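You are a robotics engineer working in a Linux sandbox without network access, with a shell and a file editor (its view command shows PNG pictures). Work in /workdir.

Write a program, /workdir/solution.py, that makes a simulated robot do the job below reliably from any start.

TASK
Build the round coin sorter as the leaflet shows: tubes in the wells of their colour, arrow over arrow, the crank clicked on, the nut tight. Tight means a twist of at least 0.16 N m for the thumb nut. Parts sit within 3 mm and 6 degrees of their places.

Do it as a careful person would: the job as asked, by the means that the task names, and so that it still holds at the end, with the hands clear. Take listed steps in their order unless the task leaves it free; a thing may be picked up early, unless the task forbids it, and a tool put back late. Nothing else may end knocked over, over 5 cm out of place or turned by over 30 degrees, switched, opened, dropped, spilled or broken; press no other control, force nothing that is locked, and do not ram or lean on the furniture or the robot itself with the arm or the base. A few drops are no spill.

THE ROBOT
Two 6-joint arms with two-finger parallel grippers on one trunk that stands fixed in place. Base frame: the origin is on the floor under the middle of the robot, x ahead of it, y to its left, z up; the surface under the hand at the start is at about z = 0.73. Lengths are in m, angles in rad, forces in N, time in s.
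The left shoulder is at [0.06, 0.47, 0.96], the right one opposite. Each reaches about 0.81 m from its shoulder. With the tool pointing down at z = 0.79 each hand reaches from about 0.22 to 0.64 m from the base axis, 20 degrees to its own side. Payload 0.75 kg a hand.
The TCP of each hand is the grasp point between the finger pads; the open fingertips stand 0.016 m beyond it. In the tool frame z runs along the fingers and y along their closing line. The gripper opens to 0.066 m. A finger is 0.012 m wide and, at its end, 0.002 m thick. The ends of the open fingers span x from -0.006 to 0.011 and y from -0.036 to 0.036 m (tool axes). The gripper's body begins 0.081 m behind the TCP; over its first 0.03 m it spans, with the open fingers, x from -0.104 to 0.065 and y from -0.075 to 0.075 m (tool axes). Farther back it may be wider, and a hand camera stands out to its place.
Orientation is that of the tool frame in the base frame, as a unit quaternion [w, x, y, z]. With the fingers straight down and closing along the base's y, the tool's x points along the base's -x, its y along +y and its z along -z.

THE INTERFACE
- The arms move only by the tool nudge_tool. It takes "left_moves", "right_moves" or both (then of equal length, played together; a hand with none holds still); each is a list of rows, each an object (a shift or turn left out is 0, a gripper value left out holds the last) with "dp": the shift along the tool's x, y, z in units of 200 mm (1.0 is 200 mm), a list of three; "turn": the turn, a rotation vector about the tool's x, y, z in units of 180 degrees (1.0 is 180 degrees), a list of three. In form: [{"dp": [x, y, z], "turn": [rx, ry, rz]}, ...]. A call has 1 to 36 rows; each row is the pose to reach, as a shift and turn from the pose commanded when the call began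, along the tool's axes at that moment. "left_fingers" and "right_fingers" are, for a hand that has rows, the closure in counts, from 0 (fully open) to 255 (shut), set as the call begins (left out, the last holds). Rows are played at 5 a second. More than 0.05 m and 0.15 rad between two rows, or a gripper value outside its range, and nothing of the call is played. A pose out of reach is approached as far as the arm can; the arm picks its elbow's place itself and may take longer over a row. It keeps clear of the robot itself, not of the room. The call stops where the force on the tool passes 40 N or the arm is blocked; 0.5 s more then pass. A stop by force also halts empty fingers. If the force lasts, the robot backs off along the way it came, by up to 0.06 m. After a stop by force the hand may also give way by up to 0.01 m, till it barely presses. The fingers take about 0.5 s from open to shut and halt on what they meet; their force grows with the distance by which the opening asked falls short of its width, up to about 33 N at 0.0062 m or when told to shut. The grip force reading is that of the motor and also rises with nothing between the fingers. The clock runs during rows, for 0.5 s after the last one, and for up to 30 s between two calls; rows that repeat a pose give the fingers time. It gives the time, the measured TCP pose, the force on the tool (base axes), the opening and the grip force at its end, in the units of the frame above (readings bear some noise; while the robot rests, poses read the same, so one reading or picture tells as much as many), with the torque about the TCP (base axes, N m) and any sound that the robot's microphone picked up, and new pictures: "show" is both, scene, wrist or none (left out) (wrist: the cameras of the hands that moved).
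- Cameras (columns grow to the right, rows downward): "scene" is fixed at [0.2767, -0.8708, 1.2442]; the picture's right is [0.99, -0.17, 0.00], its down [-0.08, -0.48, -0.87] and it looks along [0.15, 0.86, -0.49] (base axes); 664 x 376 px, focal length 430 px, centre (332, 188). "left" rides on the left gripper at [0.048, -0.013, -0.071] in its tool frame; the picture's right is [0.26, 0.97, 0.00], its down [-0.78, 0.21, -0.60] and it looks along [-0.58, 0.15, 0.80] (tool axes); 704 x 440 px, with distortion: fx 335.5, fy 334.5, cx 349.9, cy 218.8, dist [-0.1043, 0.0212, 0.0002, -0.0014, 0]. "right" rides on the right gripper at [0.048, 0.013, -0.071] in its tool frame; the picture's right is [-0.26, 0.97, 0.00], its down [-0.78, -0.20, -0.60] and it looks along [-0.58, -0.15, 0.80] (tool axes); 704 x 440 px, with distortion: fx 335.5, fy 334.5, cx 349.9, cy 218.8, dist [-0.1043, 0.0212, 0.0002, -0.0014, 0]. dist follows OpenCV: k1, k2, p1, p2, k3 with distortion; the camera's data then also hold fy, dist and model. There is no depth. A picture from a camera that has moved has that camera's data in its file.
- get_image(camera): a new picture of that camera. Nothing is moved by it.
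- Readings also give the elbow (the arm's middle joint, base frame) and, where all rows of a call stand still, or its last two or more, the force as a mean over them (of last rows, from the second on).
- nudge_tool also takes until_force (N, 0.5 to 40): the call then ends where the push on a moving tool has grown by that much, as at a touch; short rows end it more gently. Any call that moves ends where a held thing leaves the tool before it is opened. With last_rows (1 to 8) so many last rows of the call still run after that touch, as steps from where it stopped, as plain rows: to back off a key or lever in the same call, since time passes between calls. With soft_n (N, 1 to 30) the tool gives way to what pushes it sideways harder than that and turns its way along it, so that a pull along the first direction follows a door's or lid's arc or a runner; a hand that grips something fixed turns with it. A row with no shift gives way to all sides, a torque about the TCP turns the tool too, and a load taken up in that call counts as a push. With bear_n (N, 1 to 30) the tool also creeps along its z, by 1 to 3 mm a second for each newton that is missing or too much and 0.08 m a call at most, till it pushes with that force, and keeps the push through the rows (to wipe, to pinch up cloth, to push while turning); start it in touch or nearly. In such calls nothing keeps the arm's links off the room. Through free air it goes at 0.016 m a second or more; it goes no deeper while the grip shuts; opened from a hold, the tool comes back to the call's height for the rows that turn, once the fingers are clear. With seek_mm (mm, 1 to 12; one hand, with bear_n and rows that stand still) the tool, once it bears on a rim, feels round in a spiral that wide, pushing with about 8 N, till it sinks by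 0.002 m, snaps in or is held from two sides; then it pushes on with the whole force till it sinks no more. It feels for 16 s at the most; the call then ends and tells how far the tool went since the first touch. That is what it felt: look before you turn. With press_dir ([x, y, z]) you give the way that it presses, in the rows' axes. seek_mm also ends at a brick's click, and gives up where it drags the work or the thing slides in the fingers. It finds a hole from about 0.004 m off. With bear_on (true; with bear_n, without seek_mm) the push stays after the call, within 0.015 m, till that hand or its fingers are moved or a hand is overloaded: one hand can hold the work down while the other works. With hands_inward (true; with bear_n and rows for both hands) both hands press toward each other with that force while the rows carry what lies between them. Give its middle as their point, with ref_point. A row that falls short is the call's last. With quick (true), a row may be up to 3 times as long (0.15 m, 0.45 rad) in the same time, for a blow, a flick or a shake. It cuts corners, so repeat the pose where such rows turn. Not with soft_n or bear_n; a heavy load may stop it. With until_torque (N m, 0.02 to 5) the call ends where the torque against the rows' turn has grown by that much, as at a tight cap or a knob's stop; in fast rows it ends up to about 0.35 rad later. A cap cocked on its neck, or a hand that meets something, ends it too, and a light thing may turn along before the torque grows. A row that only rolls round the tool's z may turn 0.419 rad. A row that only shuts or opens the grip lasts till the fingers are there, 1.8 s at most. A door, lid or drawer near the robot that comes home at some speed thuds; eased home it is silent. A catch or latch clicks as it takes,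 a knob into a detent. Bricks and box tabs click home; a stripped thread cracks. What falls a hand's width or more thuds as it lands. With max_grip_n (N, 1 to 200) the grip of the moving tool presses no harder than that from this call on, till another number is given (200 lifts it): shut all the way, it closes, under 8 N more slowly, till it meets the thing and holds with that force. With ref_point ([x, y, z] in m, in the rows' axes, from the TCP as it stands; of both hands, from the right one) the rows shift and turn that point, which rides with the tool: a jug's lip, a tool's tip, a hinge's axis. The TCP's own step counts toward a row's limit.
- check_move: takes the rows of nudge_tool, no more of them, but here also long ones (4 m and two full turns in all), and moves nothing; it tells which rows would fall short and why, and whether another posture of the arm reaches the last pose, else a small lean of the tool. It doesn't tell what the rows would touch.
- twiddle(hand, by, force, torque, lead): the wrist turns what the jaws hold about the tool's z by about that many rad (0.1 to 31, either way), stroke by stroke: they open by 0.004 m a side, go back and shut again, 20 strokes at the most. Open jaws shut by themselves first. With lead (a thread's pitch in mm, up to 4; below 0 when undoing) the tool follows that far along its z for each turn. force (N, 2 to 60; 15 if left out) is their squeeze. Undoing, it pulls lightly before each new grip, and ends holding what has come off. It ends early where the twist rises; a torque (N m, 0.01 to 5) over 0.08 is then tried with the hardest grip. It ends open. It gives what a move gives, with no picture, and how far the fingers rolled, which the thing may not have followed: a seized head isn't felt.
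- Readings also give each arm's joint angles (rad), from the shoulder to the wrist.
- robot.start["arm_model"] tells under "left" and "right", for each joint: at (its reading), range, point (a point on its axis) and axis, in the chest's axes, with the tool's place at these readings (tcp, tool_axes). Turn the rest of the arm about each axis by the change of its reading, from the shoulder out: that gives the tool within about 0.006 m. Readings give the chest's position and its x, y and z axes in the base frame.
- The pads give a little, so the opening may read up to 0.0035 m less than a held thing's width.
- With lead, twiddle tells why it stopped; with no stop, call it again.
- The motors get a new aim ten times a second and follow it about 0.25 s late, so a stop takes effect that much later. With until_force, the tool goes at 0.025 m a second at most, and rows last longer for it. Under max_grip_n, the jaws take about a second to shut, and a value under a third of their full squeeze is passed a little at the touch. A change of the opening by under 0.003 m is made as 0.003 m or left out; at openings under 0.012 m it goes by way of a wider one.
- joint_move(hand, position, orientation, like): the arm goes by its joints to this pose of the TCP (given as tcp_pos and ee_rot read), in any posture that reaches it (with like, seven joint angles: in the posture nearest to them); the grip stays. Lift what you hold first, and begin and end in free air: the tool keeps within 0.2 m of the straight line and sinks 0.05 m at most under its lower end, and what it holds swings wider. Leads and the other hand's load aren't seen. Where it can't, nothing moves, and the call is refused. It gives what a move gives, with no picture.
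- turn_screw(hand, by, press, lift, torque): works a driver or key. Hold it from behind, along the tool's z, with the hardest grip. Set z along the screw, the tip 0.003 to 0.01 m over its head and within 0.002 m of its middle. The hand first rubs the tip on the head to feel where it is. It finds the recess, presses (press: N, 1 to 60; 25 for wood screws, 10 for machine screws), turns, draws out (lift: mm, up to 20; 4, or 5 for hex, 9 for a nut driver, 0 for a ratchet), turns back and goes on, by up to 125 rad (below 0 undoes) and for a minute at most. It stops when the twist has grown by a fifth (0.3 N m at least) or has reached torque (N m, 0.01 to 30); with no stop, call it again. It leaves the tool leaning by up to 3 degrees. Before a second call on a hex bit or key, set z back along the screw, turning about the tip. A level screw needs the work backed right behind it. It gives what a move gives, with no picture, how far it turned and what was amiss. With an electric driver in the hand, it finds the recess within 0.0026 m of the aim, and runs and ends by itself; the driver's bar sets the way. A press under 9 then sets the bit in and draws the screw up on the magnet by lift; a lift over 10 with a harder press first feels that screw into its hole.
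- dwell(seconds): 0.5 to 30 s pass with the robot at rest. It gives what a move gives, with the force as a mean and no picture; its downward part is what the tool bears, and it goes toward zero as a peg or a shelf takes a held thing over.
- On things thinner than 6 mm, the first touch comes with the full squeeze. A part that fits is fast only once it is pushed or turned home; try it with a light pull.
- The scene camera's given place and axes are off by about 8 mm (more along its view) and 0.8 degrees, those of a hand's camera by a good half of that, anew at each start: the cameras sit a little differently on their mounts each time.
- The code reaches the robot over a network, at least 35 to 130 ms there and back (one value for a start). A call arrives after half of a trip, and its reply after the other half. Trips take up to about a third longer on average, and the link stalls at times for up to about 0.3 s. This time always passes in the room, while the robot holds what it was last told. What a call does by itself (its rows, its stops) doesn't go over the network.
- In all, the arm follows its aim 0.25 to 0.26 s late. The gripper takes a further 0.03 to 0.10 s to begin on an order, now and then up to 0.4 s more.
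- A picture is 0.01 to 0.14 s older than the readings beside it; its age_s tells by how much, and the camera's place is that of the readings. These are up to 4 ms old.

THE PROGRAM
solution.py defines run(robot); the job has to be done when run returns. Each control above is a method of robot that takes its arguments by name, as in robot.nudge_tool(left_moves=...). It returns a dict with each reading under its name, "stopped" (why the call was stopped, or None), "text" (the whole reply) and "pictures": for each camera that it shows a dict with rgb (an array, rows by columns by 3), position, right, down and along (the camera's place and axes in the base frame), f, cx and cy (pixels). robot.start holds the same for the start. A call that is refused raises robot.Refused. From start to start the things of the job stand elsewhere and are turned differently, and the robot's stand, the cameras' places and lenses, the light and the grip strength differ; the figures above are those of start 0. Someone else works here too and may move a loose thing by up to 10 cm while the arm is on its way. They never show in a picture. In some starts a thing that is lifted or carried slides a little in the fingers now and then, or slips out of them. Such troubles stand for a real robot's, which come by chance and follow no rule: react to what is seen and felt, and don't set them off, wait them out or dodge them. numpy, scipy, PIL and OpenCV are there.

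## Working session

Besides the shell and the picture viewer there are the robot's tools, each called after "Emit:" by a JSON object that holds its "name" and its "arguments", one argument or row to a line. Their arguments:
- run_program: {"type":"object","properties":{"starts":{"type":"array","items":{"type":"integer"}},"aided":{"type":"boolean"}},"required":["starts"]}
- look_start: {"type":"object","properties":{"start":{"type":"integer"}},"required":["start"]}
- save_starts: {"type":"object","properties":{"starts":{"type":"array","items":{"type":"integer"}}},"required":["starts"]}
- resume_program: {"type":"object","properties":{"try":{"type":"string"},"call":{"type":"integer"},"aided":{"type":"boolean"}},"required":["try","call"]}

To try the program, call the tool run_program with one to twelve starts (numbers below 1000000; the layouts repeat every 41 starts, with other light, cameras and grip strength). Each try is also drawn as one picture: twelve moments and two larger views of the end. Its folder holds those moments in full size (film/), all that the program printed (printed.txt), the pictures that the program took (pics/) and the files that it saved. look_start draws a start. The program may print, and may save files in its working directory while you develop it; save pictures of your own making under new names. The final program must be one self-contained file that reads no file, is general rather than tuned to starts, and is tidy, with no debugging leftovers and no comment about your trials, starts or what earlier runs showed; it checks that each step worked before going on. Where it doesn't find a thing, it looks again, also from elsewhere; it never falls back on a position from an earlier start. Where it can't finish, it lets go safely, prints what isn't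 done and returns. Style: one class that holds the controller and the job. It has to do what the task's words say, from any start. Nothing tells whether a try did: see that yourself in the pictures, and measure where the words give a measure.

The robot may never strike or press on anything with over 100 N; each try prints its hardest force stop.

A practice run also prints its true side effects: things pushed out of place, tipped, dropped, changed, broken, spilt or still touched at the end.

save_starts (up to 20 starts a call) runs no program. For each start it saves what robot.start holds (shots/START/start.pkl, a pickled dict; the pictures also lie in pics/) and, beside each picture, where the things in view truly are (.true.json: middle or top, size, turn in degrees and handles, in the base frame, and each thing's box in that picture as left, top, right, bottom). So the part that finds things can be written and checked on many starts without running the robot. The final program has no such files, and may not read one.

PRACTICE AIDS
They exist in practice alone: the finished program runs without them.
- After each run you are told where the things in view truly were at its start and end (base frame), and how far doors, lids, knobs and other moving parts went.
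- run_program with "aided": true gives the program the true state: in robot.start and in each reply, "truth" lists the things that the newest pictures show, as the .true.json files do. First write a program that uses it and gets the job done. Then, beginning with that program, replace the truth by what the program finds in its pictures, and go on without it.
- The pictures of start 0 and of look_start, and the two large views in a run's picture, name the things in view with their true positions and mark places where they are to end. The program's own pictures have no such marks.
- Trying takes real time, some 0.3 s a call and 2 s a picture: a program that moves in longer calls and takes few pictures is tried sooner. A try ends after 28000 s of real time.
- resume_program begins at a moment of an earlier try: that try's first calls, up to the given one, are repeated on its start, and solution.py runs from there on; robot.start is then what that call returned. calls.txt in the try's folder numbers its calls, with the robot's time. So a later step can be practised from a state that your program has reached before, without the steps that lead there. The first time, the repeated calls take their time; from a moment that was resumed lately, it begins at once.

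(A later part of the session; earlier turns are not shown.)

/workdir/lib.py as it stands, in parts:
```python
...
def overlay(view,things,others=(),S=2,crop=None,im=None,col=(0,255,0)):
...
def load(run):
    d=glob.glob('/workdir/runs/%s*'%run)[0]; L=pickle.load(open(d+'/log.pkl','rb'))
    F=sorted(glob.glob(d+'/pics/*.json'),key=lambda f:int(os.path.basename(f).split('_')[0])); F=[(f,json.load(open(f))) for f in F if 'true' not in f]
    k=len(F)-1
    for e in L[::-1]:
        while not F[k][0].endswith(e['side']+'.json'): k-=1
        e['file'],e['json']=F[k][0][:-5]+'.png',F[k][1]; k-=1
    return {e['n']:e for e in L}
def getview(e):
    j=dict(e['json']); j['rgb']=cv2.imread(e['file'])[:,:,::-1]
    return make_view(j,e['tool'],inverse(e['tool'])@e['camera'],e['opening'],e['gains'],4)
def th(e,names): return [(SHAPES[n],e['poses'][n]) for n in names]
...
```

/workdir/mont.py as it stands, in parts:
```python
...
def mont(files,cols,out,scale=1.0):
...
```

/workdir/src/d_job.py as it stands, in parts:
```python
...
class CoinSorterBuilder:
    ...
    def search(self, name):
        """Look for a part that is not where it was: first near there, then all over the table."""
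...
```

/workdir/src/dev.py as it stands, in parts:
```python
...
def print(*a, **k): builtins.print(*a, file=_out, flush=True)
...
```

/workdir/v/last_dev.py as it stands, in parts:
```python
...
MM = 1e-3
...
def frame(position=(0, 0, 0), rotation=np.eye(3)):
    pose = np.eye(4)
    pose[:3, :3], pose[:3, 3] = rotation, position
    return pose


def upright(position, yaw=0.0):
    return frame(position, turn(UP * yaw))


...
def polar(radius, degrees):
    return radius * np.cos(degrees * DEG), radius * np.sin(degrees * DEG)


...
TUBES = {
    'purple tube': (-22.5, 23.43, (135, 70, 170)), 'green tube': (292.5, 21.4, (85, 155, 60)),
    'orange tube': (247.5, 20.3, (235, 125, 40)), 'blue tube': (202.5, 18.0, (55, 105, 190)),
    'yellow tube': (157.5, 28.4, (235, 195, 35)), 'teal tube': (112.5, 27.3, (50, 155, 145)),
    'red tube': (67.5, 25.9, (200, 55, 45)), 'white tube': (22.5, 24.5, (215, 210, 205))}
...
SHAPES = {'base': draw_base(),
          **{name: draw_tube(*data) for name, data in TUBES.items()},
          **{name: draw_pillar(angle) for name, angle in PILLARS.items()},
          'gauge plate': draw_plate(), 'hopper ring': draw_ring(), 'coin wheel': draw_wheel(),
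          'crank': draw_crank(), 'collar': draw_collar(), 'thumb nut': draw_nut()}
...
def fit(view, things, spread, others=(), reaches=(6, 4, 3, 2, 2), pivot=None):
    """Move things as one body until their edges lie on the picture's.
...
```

```bash
cd /workdir && cat mont.py; cat > t5.py <<'E'
from lib import *
L=load('017_start2')
ims=[]
for n in (395,414):
    e=L[n]; v=getview(e)
    base=e['poses']['base']; seat=base@SHAPES['third pillar'].seat
    im=overlay(v,[(SHAPES['third pillar'],seat)],th(e,e['built']),S=2)
    ims.append(im)
cv2.imwrite('v/m.png',np.vstack(ims))
E
python3 t5.py
```

```text
import sys,cv2,numpy as np
def mont(files,cols,out,scale=1.0):
    ims=[cv2.imread(f) if isinstance(f,str) else f for f in files]
    ims=[cv2.resize(i,None,fx=scale,fy=scale,interpolation=cv2.INTER_AREA if scale<1 else cv2.INTER_CUBIC) for i in ims]
    h=max(i.shape[0] for i in ims);w=max(i.shape[1] for i in ims)
    rows=(len(ims)+cols-1)//cols
    M=np.zeros((rows*h,cols*w,3),np.uint8)
    for k,i in enumerate(ims):
        M[k//cols*h:k//cols*h+i.shape[0],k%cols*w:k%cols*w+i.shape[1]]=i
    cv2.imwrite(out,M)
if __name__=='__main__':
    mont(sys.argv[4:],int(sys.argv[1]),sys.argv[3],float(sys.argv[2]))
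```

View /workdir/v/m.png

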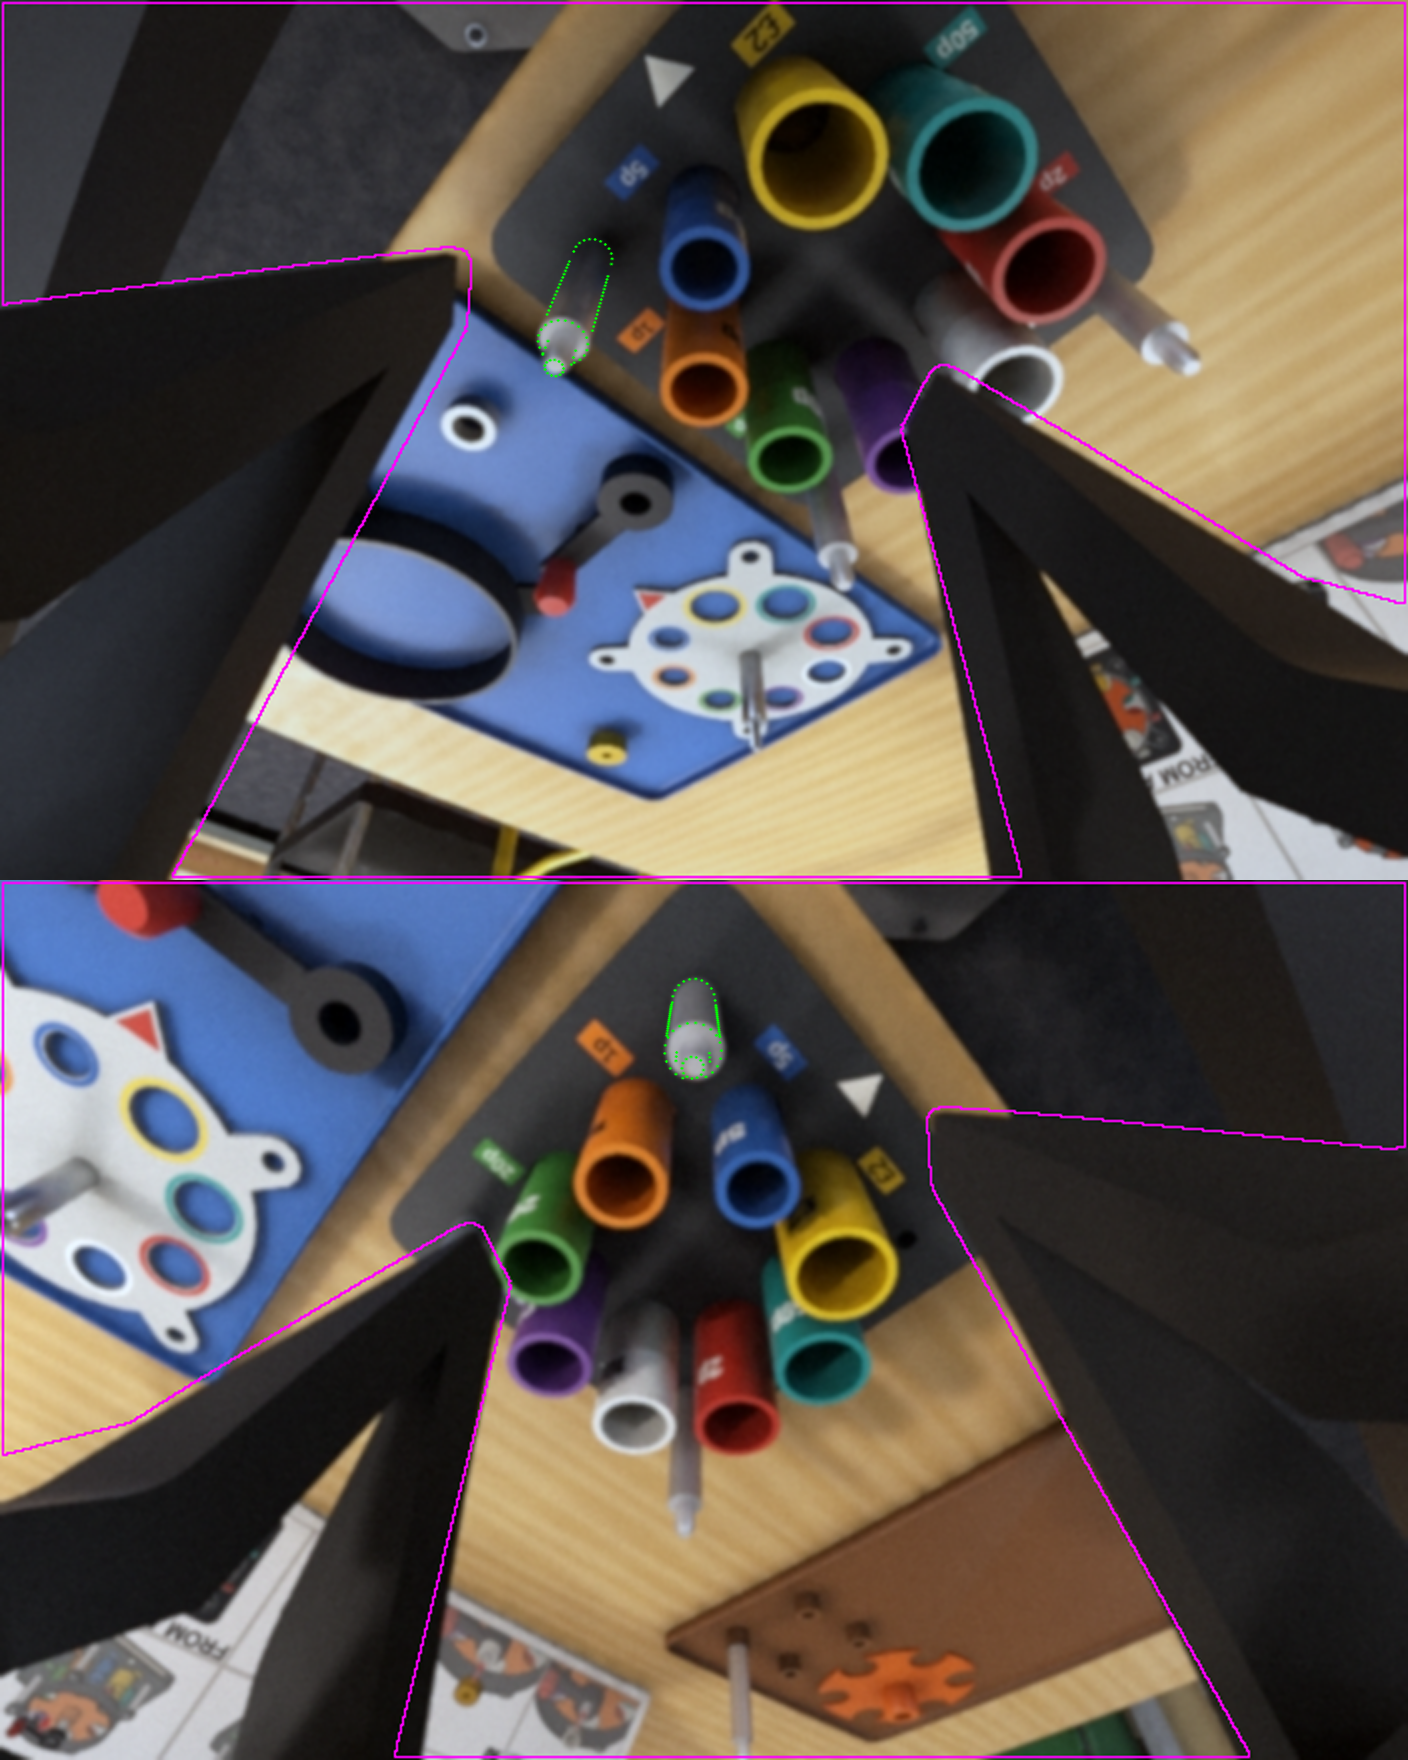

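```bash
cd /workdir && ls runs/017_start4 runs/017_start4/film | head -60; tail -22 runs/017_start4/calls.txt | cut -c1-220; grep -E "spot for base|cal " runs/017_start4/log.txt | cut -c1-220
```

```text
runs/017_start4:
calls.txt
ck_blue_tube.pkl
ck_coin_wheel.pkl
ck_collar.pkl
ck_crank.pkl
ck_end.pkl
ck_first_pillar.pkl
ck_fourth_pillar.pkl
ck_gauge_plate.pkl
ck_green_tube.pkl
ck_hopper_ring.pkl
ck_orange_tube.pkl
ck_purple_tube.pkl
ck_red_tube.pkl
ck_second_pillar.pkl
ck_teal_tube.pkl
ck_third_pillar.pkl
ck_thumb_nut.pkl
ck_white_tube.pkl
ck_yellow_tube.pkl
film
film.png
log.pkl
log.txt
pics
printed.txt
solution.py
start.pkl

runs/017_start4/film:
00_0s.png
01_31s.png
02_77s.png
03_102s.png
04_163s.png
05_214s.png
06_294s.png
07_365s.png
08_509s.png
09_635s.png
10_827s.png
11_892s.png
519 858.7 s nudge_tool
520 858.8 s get_image
521 860.4 s nudge_tool
522 861.6 s nudge_tool
523 862.8 s nudge_tool
524 863.8 s nudge_tool
525 869.2 s nudge_tool
526 870.7 s nudge_tool
527 874.1 s nudge_tool
528 875.5 s nudge_tool
529 876.7 s nudge_tool
530 877.9 s nudge_tool
531 879.1 s nudge_tool
532 880.3 s nudge_tool
533 881.5 s nudge_tool
534 882.8 s nudge_tool
535 884.0 s nudge_tool
536 885.6 s nudge_tool
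537 887.0 s nudge_tool
538 888.8 s nudge_tool
539 890.7 s nudge_tool
540 891.7 s nudge_tool
[13 25] cal right misfit 3.9 [-0.   0.3 -0.6  1.8  1.8  1.2] [-0.3  0.6 -5.2] [-0.5 -0.1  0. ] [-5.7 -3.5 -2.7 -8. ] [ 0.   0.  -1.6] gains [ 95. 101. 105.] [427.3  77.1 752. ] y15.8 l0.0
[24 53] cal left misfit 3.9 [ 1.5  0.  -0.5 -4.5 -1.2  0.4] [-1.7  3.2  1.7] [-0.   0.2 -0. ] [-2.7 -0.9  2.4 -0.5] [-2.1 -2.5 -2. ] gains [ 95. 100. 105.] [442.4  70.7 752. ] y14.4 l0.0
[37 77] spot for base [369.1  17.7 752. ] y0.0 l0.0
[70 152] cal right misfit 6.0 [-1.2  0.2  0.1  1.8  1.7  1.4] [-0.3  1.1 -3.8] [-0.4 -0.1  0. ] [ -4.4  17.9  16.  -14.4] [ 2.2  1.5 -0.7] gains [ 94. 101. 105.] [372.6  23.7 752. ] y-0.5 l0.0
[83 193] cal left misfit 5.7 [ 1.7 -0.1 -0.3 -4.4 -1.4  0.5] [-1.7  3.3  2.6] [-0.1  0.2 -0. ] [-4.5 -1.6 -7.3 -5.7] [-2.2 -1.7 -0.5] gains [ 96. 100. 104.] [372.9  23.6 752. ] y-0.6 l0.0
```

```bash
cd /workdir && python3 - <<'E'
from lib import *
L=load('017_start4')
ims=[]
for n in (508,520):
    e=L[n]; v=getview(e)
    if e['held']: im=overlay(v,[(SHAPES['thumb nut'],e['tool']@e['grip'])],S=1)
    else: im=overlay(v,th(e,['thumb nut']),S=1)
    ims.append(im)
ims+=['runs/017_start4/film/11_892s.png']
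mont(ims,2,'v/m.png')
s=pickle.load(open('runs/017_start4/ck_end.pkl','rb'))
print(s['reading']['text'])
print(s['poses']['gauge plate'][:3,3], s['poses']['base'][:3,3], s['arms'][0].shoulder)
E
```

```text
t: 891.7
left_tcp_pos: [0.3219, 0.3972, 1.0009]
left_ee_rot: [-0.015, 0.11, 0.993, -0.037]
left_contact_force: [0.7, -0.6, -0.2]
left_wrist_torque: [0.02, 0.0, 0.01]
left_opening: 0.066
left_grasp_force: 0.0
left_joint angles: [0.216, -0.251, 0.0, 2.042, 0.079, 1.377, -0.021]
left_elbow: [0.044, 0.4741, 1.265]
right_tcp_pos: [0.3654, -0.0013, 0.932]
right_ee_rot: [-0.027, 0.894, 0.443, 0.065]
right_contact_force: [-3.5, -7.4, -7.2]
right_wrist_torque: [0.29, -0.07, 0.03]
right_opening: 0.0656
right_grasp_force: 0.1
right_joint angles: [1.0, 0.67, 0.0, 0.995, -0.021, 1.337, -3.058]
right_elbow: [0.1859, -0.2741, 1.1581]
right joints allow a turn about the tool's z of: [6.109, 0.0]
chest position: [0.0, 0.0001, 0.9599]
chest axes: [[1.0, 0.0, 0.0], [0.0, 1.0, 0.0], [0.0, 0.0, 1.0]]
[0.37 0.02 0.82] [0.37 0.02 0.75] [ 0.06 -0.47  0.96]
```

View /workdir/v/m.png

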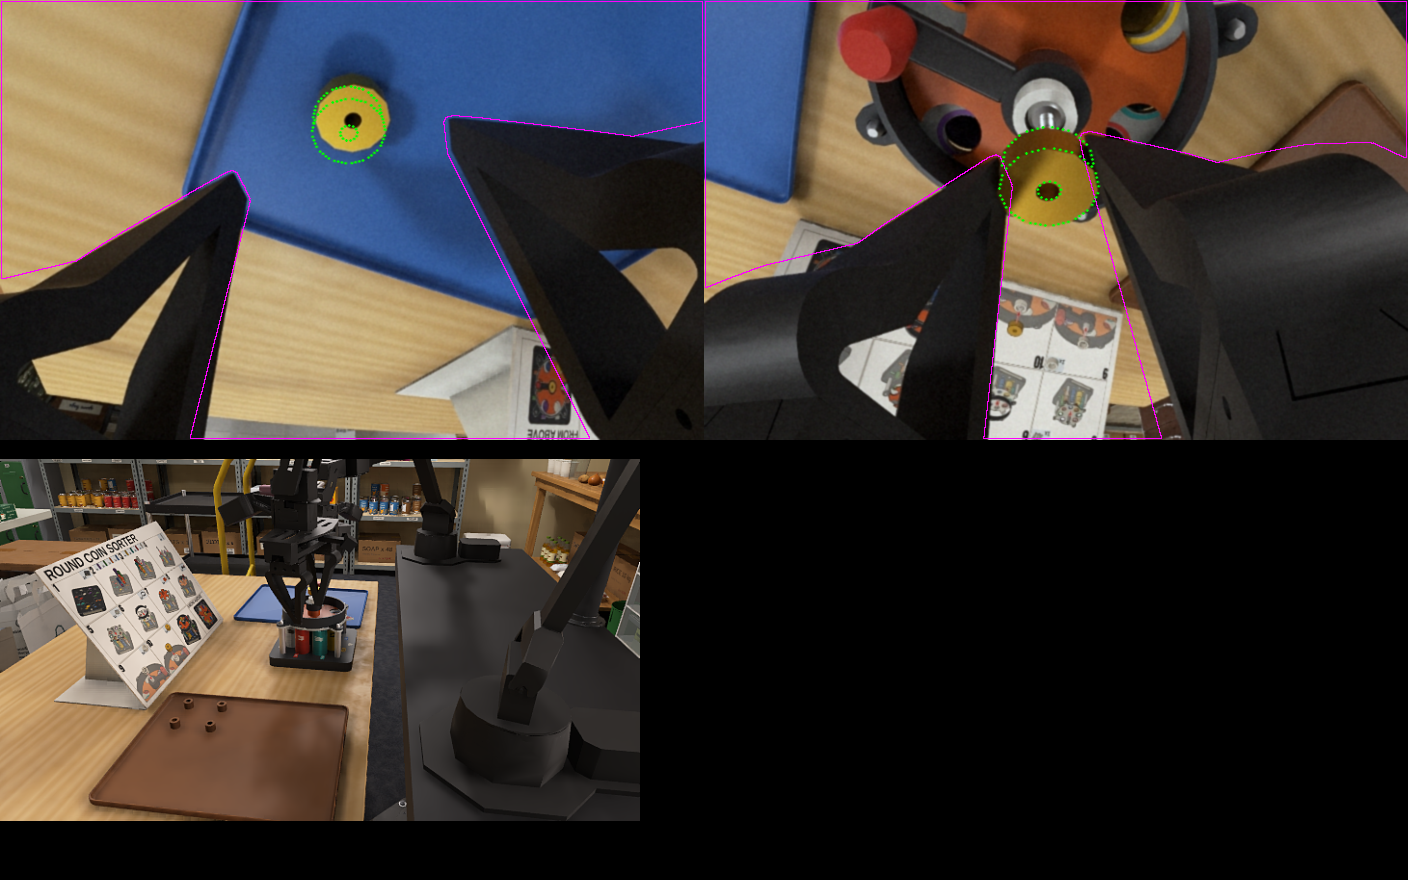

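```bash
cd /workdir && python3 - <<'E'
import re,glob,collections
D=collections.defaultdict(list); G=collections.defaultdict(list)
for f in sorted(glob.glob('runs/01[4-7]*/log.txt')):
    cur=None;prev=''
    for l in open(f):
        m=re.search('== checkpoint (.*)',l)
        if m: cur=m.group(1)
        m=re.search(r'sorter n(\d+) s([\d.]+)',l)
        if m and ' grip n' in prev: D[cur].append('%s/%s'%(m.group(1),m.group(2)[1:]))
        m=re.search(r'grip n(\d+) s([\d.]+) d\[(.*?)\] r\[(.*?)\]',l)
        if m:
            d=[abs(float(x)) for x in m.group(3).split()]; r=[abs(float(x)) for x in m.group(4).split()]
            if max(d)>3 or max(r)>2.5 or float(m.group(2))<.75: print(f[5:15],cur,l.strip())
        if 'spot' in l and 'None' in l: print(f[5:15],l.strip())
        prev=l
for k,v in D.items(): print(k,' '.join(v))
E
```

```text
017_start1 [214 407]   spot green tube None
017_start1 [222 420]   spot green tube None
017_start2 teal tube [245 454]   grip n121 s0.97 d[ 0.1 -0.  -0.2] r[ 0.5  3.2 -0. ]
017_start2 third pillar [476 785]   grip n56 s0.91 d[-1.2 -0.2  3.1] r[0.6 0.  0. ]
017_start4 white tube [267 484]   grip n111 s0.86 d[-0.  0. -0.] r[ 0.1  2.7 -0. ]
017_start4 [387 654]   spot gauge plate None
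017_start4 coin wheel [436 738]   grip n168 s0.89 d[-0.1 -1.   1.8] r[-0.1 -0.3 -4.4]
017_start4 crank [461 777]   grip n129 s0.70 d[ 0.3  0.7 -0.1] r[0.3 0.3 0.5]
017_start5 orange tube [160 302]   grip n105 s0.96 d[ 1.9 -0.8 -3.6] r[ 0.2 -0.6  0.1]
017_start5 white tube [317 531]   grip n117 s0.72 d[-0.1 -1.1  0.1] r[-0.5  0.2  0.2]
017_start5 first pillar [343 567]   grip n58 s0.57 d[ 1.7 -0.8 -2.6] r[-0.3 -3.6  0.7]
017_start5 fourth pillar [466 736]   grip n56 s0.77 d[ 3.4 -1.  -5. ] r[-0.5 -2.6  0.5]
017_start5 fourth pillar [501 782]   grip n53 s0.74 d[ 3.3 -0.5 -4.4] r[-0.5 -2.7  0.4]
017_start5 fourth pillar [526 818]   grip n55 s0.71 d[ 3.6 -0.6 -4.6] r[-0.6 -2.2  0.2]
purple tube 186/.95 179/.98 147/.94
green tube 253/.87 254/.95 243/.70
orange tube 327/.94 340/.98 306/.85
blue tube 464/.93 468/.95 458/.93
yellow tube 477/.89 492/.95 464/.87
teal tube 479/.80 478/.81 454/.77 507/.94 496/.86
red tube 266/.79 235/.89 383/.84
white tube 322/.69 319/.71 242/.95 242/.94 339/.81
first pillar 124/.95 152/.85 178/.61
second pillar 374/.86 304/.91 427/.70
third pillar 485/.89 297/.67 311/.72 316/.75 312/.71 528/.88 617/.74
fourth pillar 295/.94 307/.71 334/.68 340/.64 336/.61 319/.64 326/.64 347/.61
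gauge plate 35/.77
hopper ring 371/.82
coin wheel 85/.87
crank 339/.79
collar 489/.70
thumb nut 549/.73
```

```bash
cd /workdir && awk '/checkpoint gauge plate/,/checkpoint hopper/' runs/017_start4/log.txt | cut -c1-170; grep -E "spot gauge" runs/017_start4/log.txt | head -1; python3 - <<'E'
from lib import *
L=load('017_start5'); L4=load('017_start4')
ims=[]
for e in (L[343],L[466],L4[387],[e for e in L4.values() if e['held']=='gauge plate'][0]):
    v=getview(e)
    o=[(SHAPES[e['held']],e['tool']@e['grip'])] if e['held'] else []
    if e['held']:
        im=overlay(v,th(e,e['built']),o,S=1); im=overlay(v,o,S=1,im=im,col=(0,0,255))
    else: im=overlay(v,th(e,['gauge plate']),S=1)
    ims.append(im)
mont(ims,2,'v/m.png',1.25)
E
```

```text
[384 646] == checkpoint gauge plate
[385 650]   plan gauge plate right yaw 60 tilt 4 stretch 0.532 0.579
[387 654]   spot gauge plate None 
[389 657]   spot gauge plate [ 504.  -200.1  731.9] y-2.7 l0.0 
[389 657]   plan gauge plate right yaw 60 tilt 4 stretch 0.508 0.579
[391 662]   spot gauge plate [ 503.6 -199.6  731.8] y-2.6 l0.0 [-0.4  0.5 -0.2]
[391 662]   plan gauge plate right yaw 60 tilt 4 stretch 0.508 0.579
[392 664]    settle 0 [-0.4  0.7  1. ] [-0.1  0.2  0.1]
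[394 667]    lower (0.015,) [-0.5  1.  -0.4] [0.1 0.1 0.1] off [-1.1 -6.2  0.7  0.3 -2.1 -0.4] [4.3, 2.7, 3.8] 0.026
[395 668]    settle 1 [-0.5  0.2 -0.8] [-0.1  0.1  0.1]
[396 669]   grasp gauge plate True 12.9 14.0
[399 675]   grip n454 s0.89 d[0.1 0.6 0.1] r[-0.   0.3 -0.1]
[399 675]   sorter n35 s0.77 d[0.4 0.1 0. ] r[-0.   0.  -0.1]
[402 678]    settle 2 [-0.1  0.5 -1.5] [ 0.2  0.1 -0. ]
[405 682]    lower (0.006, 0.0025) [-0.3  1.   0.3] [0.1 0.1 0.1] off [  0.3 -10.8   4.9   2.2  -6.3  -1.2] [0.0, -1.3, 3.8] 0.0129
[409 687]   sorter n127 s0.83 d[ 1.2 -0.6  0.1] r[0.1 0.1 0. ]
[409 687] INSPECT gauge plate True [-0.4  0.6  0.1] [0.2 0.2 0.1] real 1266
[409 687] == checkpoint hopper ring
[35 71]   spot gauge plate [ 534.5 -204.5  734. ] y-1.9 l0.0 
```

View /workdir/v/m.png

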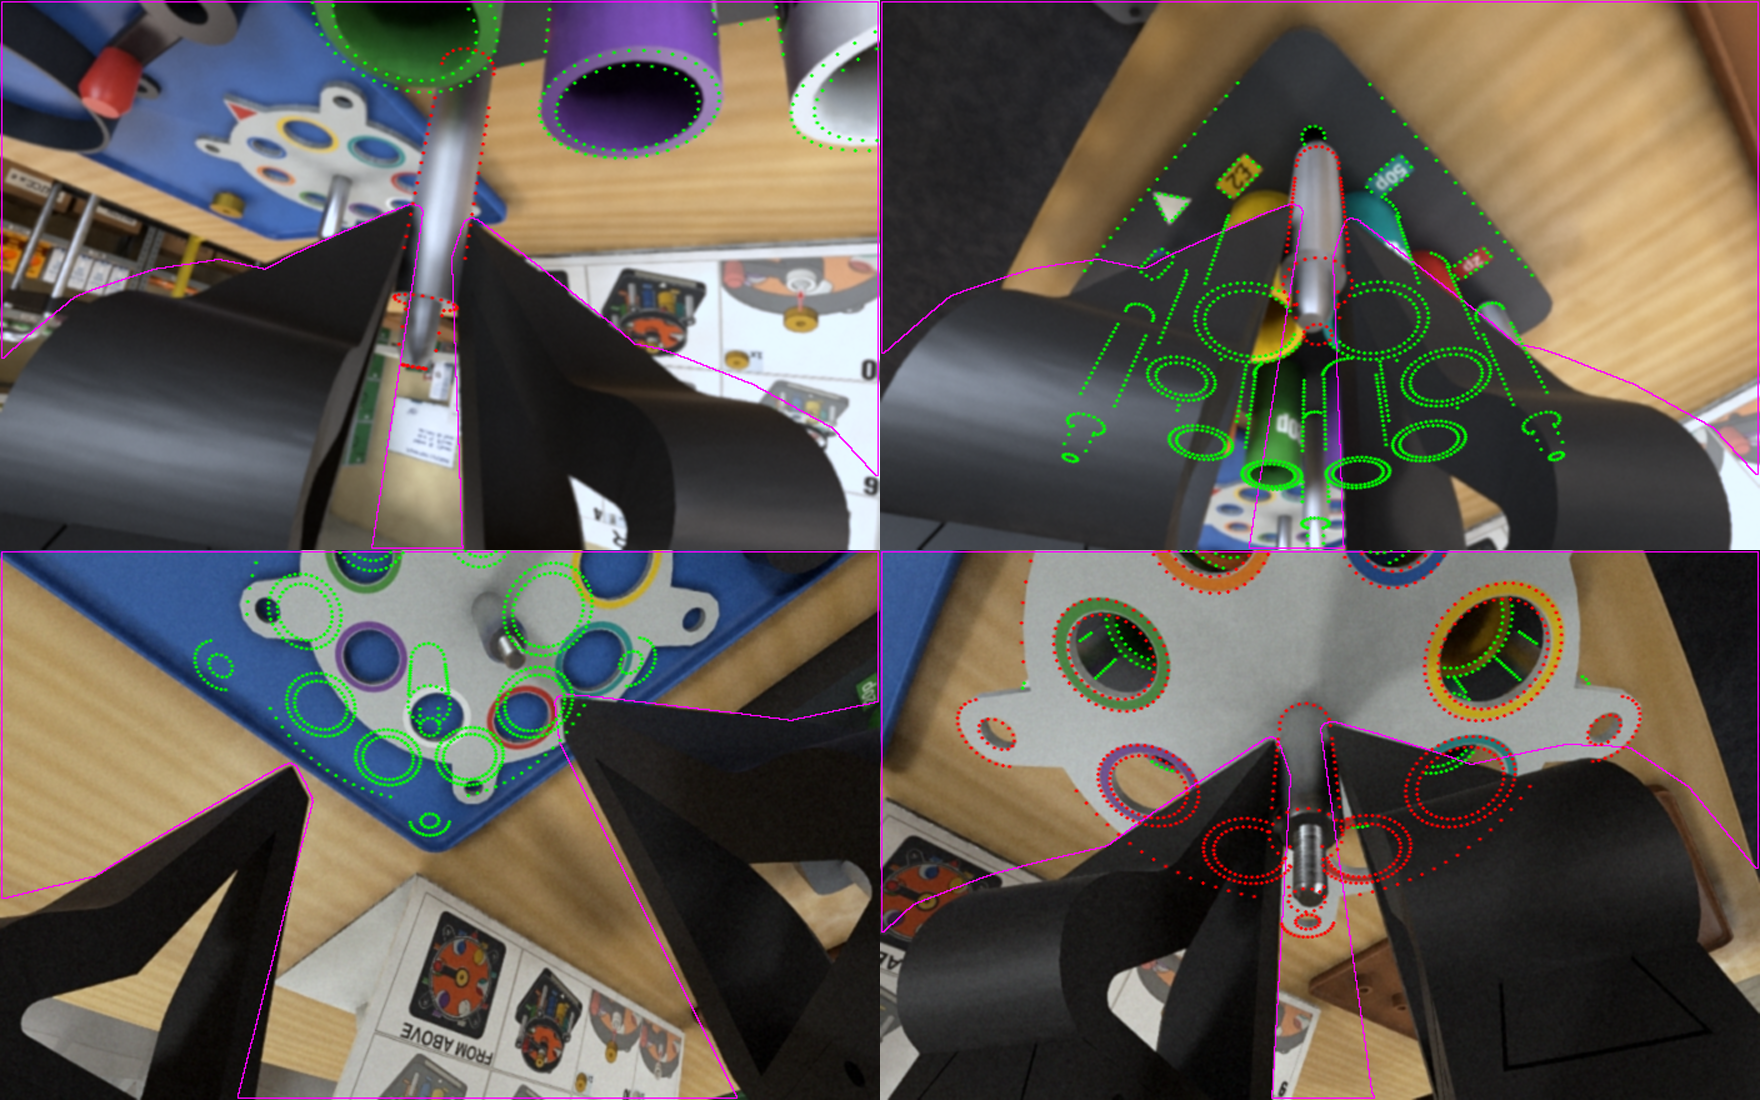

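```bash
cd /workdir && python3 - <<'E'
from lib import *
s=pickle.load(open('runs/017_start4/start.pkl','rb'))
for side in('left','right'):
    print(side,np.array(s['arm_model'][side]['range']).tolist())
for r in ('017_start1','017_start2','017_start4','017_start5'):
    L=load(r)
    for side in ('left','right'):
        J=np.array([e['joints'] for e in L.values() if e['side']==side]); print(r,side,J.min(0),J.max(0))
E
grep -h "plan " runs/017_start{2,4,5}/log.txt | awk '{$1="";$2="";print}' | uniq | awk '$(NF-3)>=16' | sort -u | head -40
```

```text
left [[-3.05433, 3.05433], [-1.81514, 1.22173], [0.0, 0.0], [0.03491, 3.10669], [-3.05433, 3.05433], [-1.8326, 2.19911], [-3.05433, 3.05433]]
right [[-3.05433, 3.05433], [-1.81514, 1.22173], [0.0, 0.0], [0.03491, 3.10669], [-3.05433, 3.05433], [-1.8326, 2.19911], [-3.05433, 3.05433]]
017_start1 left [ 0.19 -0.52  0.7  -0.65 -0.72 -3.06] [1.03 1.12 2.53 3.06 1.35 1.25]
017_start1 right [ 0.48 -0.08  0.7  -0.41  0.39 -1.21] [0.93 1.01 2.   0.32 1.5  1.31]
017_start2 left [-0.08 -0.25  0.67 -0.37  0.13 -1.28] [1.23 0.99 2.38 0.36 1.5  1.23]
017_start2 right [ 0.67 -0.07  0.71 -0.4   0.26 -1.26] [1.26 1.   1.99 0.3  1.46 1.24]
017_start4 left [-0.12 -0.26  0.76 -0.28  0.19 -1.27] [1.15 0.98 2.36 0.44 1.55 1.25]
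017_start4 right [ 0.23 -0.1   0.7  -0.38  0.22 -1.27] [1.24 0.96 2.12 0.32 1.54 1.24]
017_start5 left [ 0.06 -0.08  0.68 -0.38  0.17 -1.38] [1.2  1.02 2.45 1.09 1.53 1.3 ]
017_start5 right [ 0.48 -0.08  0.68 -0.37  0.2  -1.34] [1.11 0.96 1.99 0.35 1.54 1.16]
  plan base left yaw -45 tilt 24 stretch 0.581 0.502
  plan base left yaw -45 tilt 40 stretch 0.580 0.455
  plan first pillar left yaw -40 tilt 16 stretch 0.416 0.580
  plan first pillar left yaw -40 tilt 16 stretch 0.417 0.580
  plan first pillar left yaw -40 tilt 40 stretch 0.410 0.577
  plan first pillar left yaw -40 tilt 40 stretch 0.411 0.577
  plan fourth pillar left yaw -40 tilt 16 stretch 0.569 0.481
  plan green tube left yaw -40 tilt 28 stretch 0.377 0.577
  plan green tube left yaw -40 tilt 28 stretch 0.378 0.577
  plan orange tube left yaw -50 tilt 20 stretch 0.264 0.579
  plan purple tube left yaw -40 tilt 28 stretch 0.274 0.570
  plan purple tube left yaw -40 tilt 28 stretch 0.275 0.570
  plan third pillar left yaw -40 tilt 20 stretch 0.532 0.575
  plan third pillar left yaw -40 tilt 20 stretch 0.533 0.575
  plan white tube left yaw -50 tilt 16 stretch 0.353 0.580
```

```bash
cd /workdir && cat > t5.py <<'E'
from lib import *
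rng=np.random.default_rng(0)
spread = np.r_[2 * MM, 2 * MM, 0.7 * MM, 0.002, 0.002, 0.02]
for r in ('017_start4','017_start5'):
  L=load(r); done=set()
  for n,e in L.items():
    if not e['held'] or e['held'] in done: continue
    done.add(e['held'])
    v=getview(e); b=e['built']; cov=list(TUBES) if len(b)>12 else []
    o=[(SHAPES[e['held']],e['tool']@e['grip'])]
    out=[]
    for d in (0,5,10,20,30,50,70,100):
        a=rng.uniform(0,360); c=e['poses']['base'][:3,3]
        S=upright(c+np.r_[polar(d*MM,a),0],rng.uniform(-.2,.2)*(d>10))@frame(-c)
        f=fit(v,[(SHAPES[k],S@e['poses'][k]) for k in b if k not in cov],spread,o+[(SHAPES[k],S@e['poses'][k]) for k in cov],pivot=o[0][1][:3,3])
        out.append('%3d/%.2f'%(f.seen,f.share))
    print('%-14s'%e['held'],' '.join(out))
E
python3 t5.py
```

```text
purple tube    179/0.98 179/0.16 199/0.09 167/0.12 132/0.13 220/0.14 243/0.08 211/0.07
green tube     266/0.95 271/0.21 254/0.15 227/0.11 226/0.08 293/0.13 198/0.09 236/0.12
orange tube    339/0.98 318/0.20 298/0.15 382/0.08 287/0.07 279/0.11 355/0.09 403/0.14
blue tube      468/0.95 470/0.20 482/0.11 398/0.06 401/0.10 389/0.11 335/0.08 266/0.12
yellow tube    488/0.94 502/0.30 497/0.14 430/0.11 473/0.09 395/0.12 289/0.10 516/0.16
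teal tube      504/0.93 484/0.19 458/0.15 473/0.18 448/0.09 429/0.15 358/0.10 294/0.10
red tube       234/0.89 269/0.18 206/0.15 242/0.10 278/0.18 270/0.19 454/0.11 151/0.16
white tube     244/0.95 246/0.33 292/0.12 275/0.11 264/0.07 509/0.10 273/0.10 345/0.13
first pillar   152/0.86 134/0.21 219/0.09  77/0.09 328/0.14 439/0.14   0/0.00 419/0.11
second pillar  304/0.91 296/0.21 338/0.21 287/0.10 320/0.16 402/0.10 291/0.13 158/0.18
third pillar   528/0.89 525/0.30 533/0.10 452/0.13 479/0.15 502/0.12 433/0.18 193/0.18
fourth pillar  297/0.94 297/0.93 300/0.25 331/0.12 301/0.18 581/0.10 302/0.17 385/0.14
gauge plate     36/0.72  34/0.53  36/0.36  35/0.37  43/0.40  24/0.29   0/0.00  70/0.26
hopper ring    369/0.82 348/0.20 314/0.17 375/0.18 336/0.23 367/0.16 406/0.20 187/0.24
coin wheel      79/0.78  73/0.36  73/0.10  86/0.07 142/0.18 172/0.12 307/0.21  33/0.21
crank          342/0.79 336/0.28 294/0.26 335/0.19 443/0.18 306/0.16 351/0.21 263/0.19
collar         489/0.70 495/0.26 492/0.17 496/0.18 466/0.14 267/0.17 414/0.18 280/0.14
thumb nut      549/0.72 536/0.22 538/0.18 544/0.17 446/0.17 615/0.20 613/0.16 428/0.15
purple tube    147/0.93 147/0.93 110/0.24  64/0.06 158/0.11 170/0.12 327/0.14 383/0.20
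green tube     244/0.68 245/0.58 244/0.24 260/0.16 215/0.20 142/0.10 216/0.07 111/0.14
orange tube    306/0.84 319/0.23 307/0.13 369/0.10 317/0.12 395/0.10 254/0.06 216/0.14
blue tube      453/0.94 443/0.29 463/0.12 493/0.08 457/0.14 429/0.08 418/0.07 370/0.16
yellow tube    468/0.86 487/0.18 424/0.16 520/0.04 367/0.15 463/0.08 460/0.10 217/0.07
teal tube      496/0.85 482/0.23 524/0.17 459/0.11 471/0.13 424/0.08 405/0.11 318/0.18
red tube       382/0.85 367/0.27 379/0.08 399/0.06 335/0.08 358/0.10 346/0.09  58/0.34
white tube     339/0.81 340/0.19 351/0.14 300/0.11 297/0.11 498/0.10 549/0.11 491/0.11
first pillar   178/0.61 178/0.18 143/0.22 265/0.11  71/0.13 183/0.12 198/0.14   0/0.00
second pillar  427/0.69 428/0.35 414/0.11 382/0.10 413/0.13 477/0.13 120/0.13  16/0.31
third pillar   617/0.74 603/0.19 614/0.17 610/0.11 663/0.15 533/0.15 377/0.16 307/0.17
fourth pillar  313/0.71 314/0.32 359/0.21 347/0.14 406/0.09 302/0.20 235/0.17 750/0.12
```

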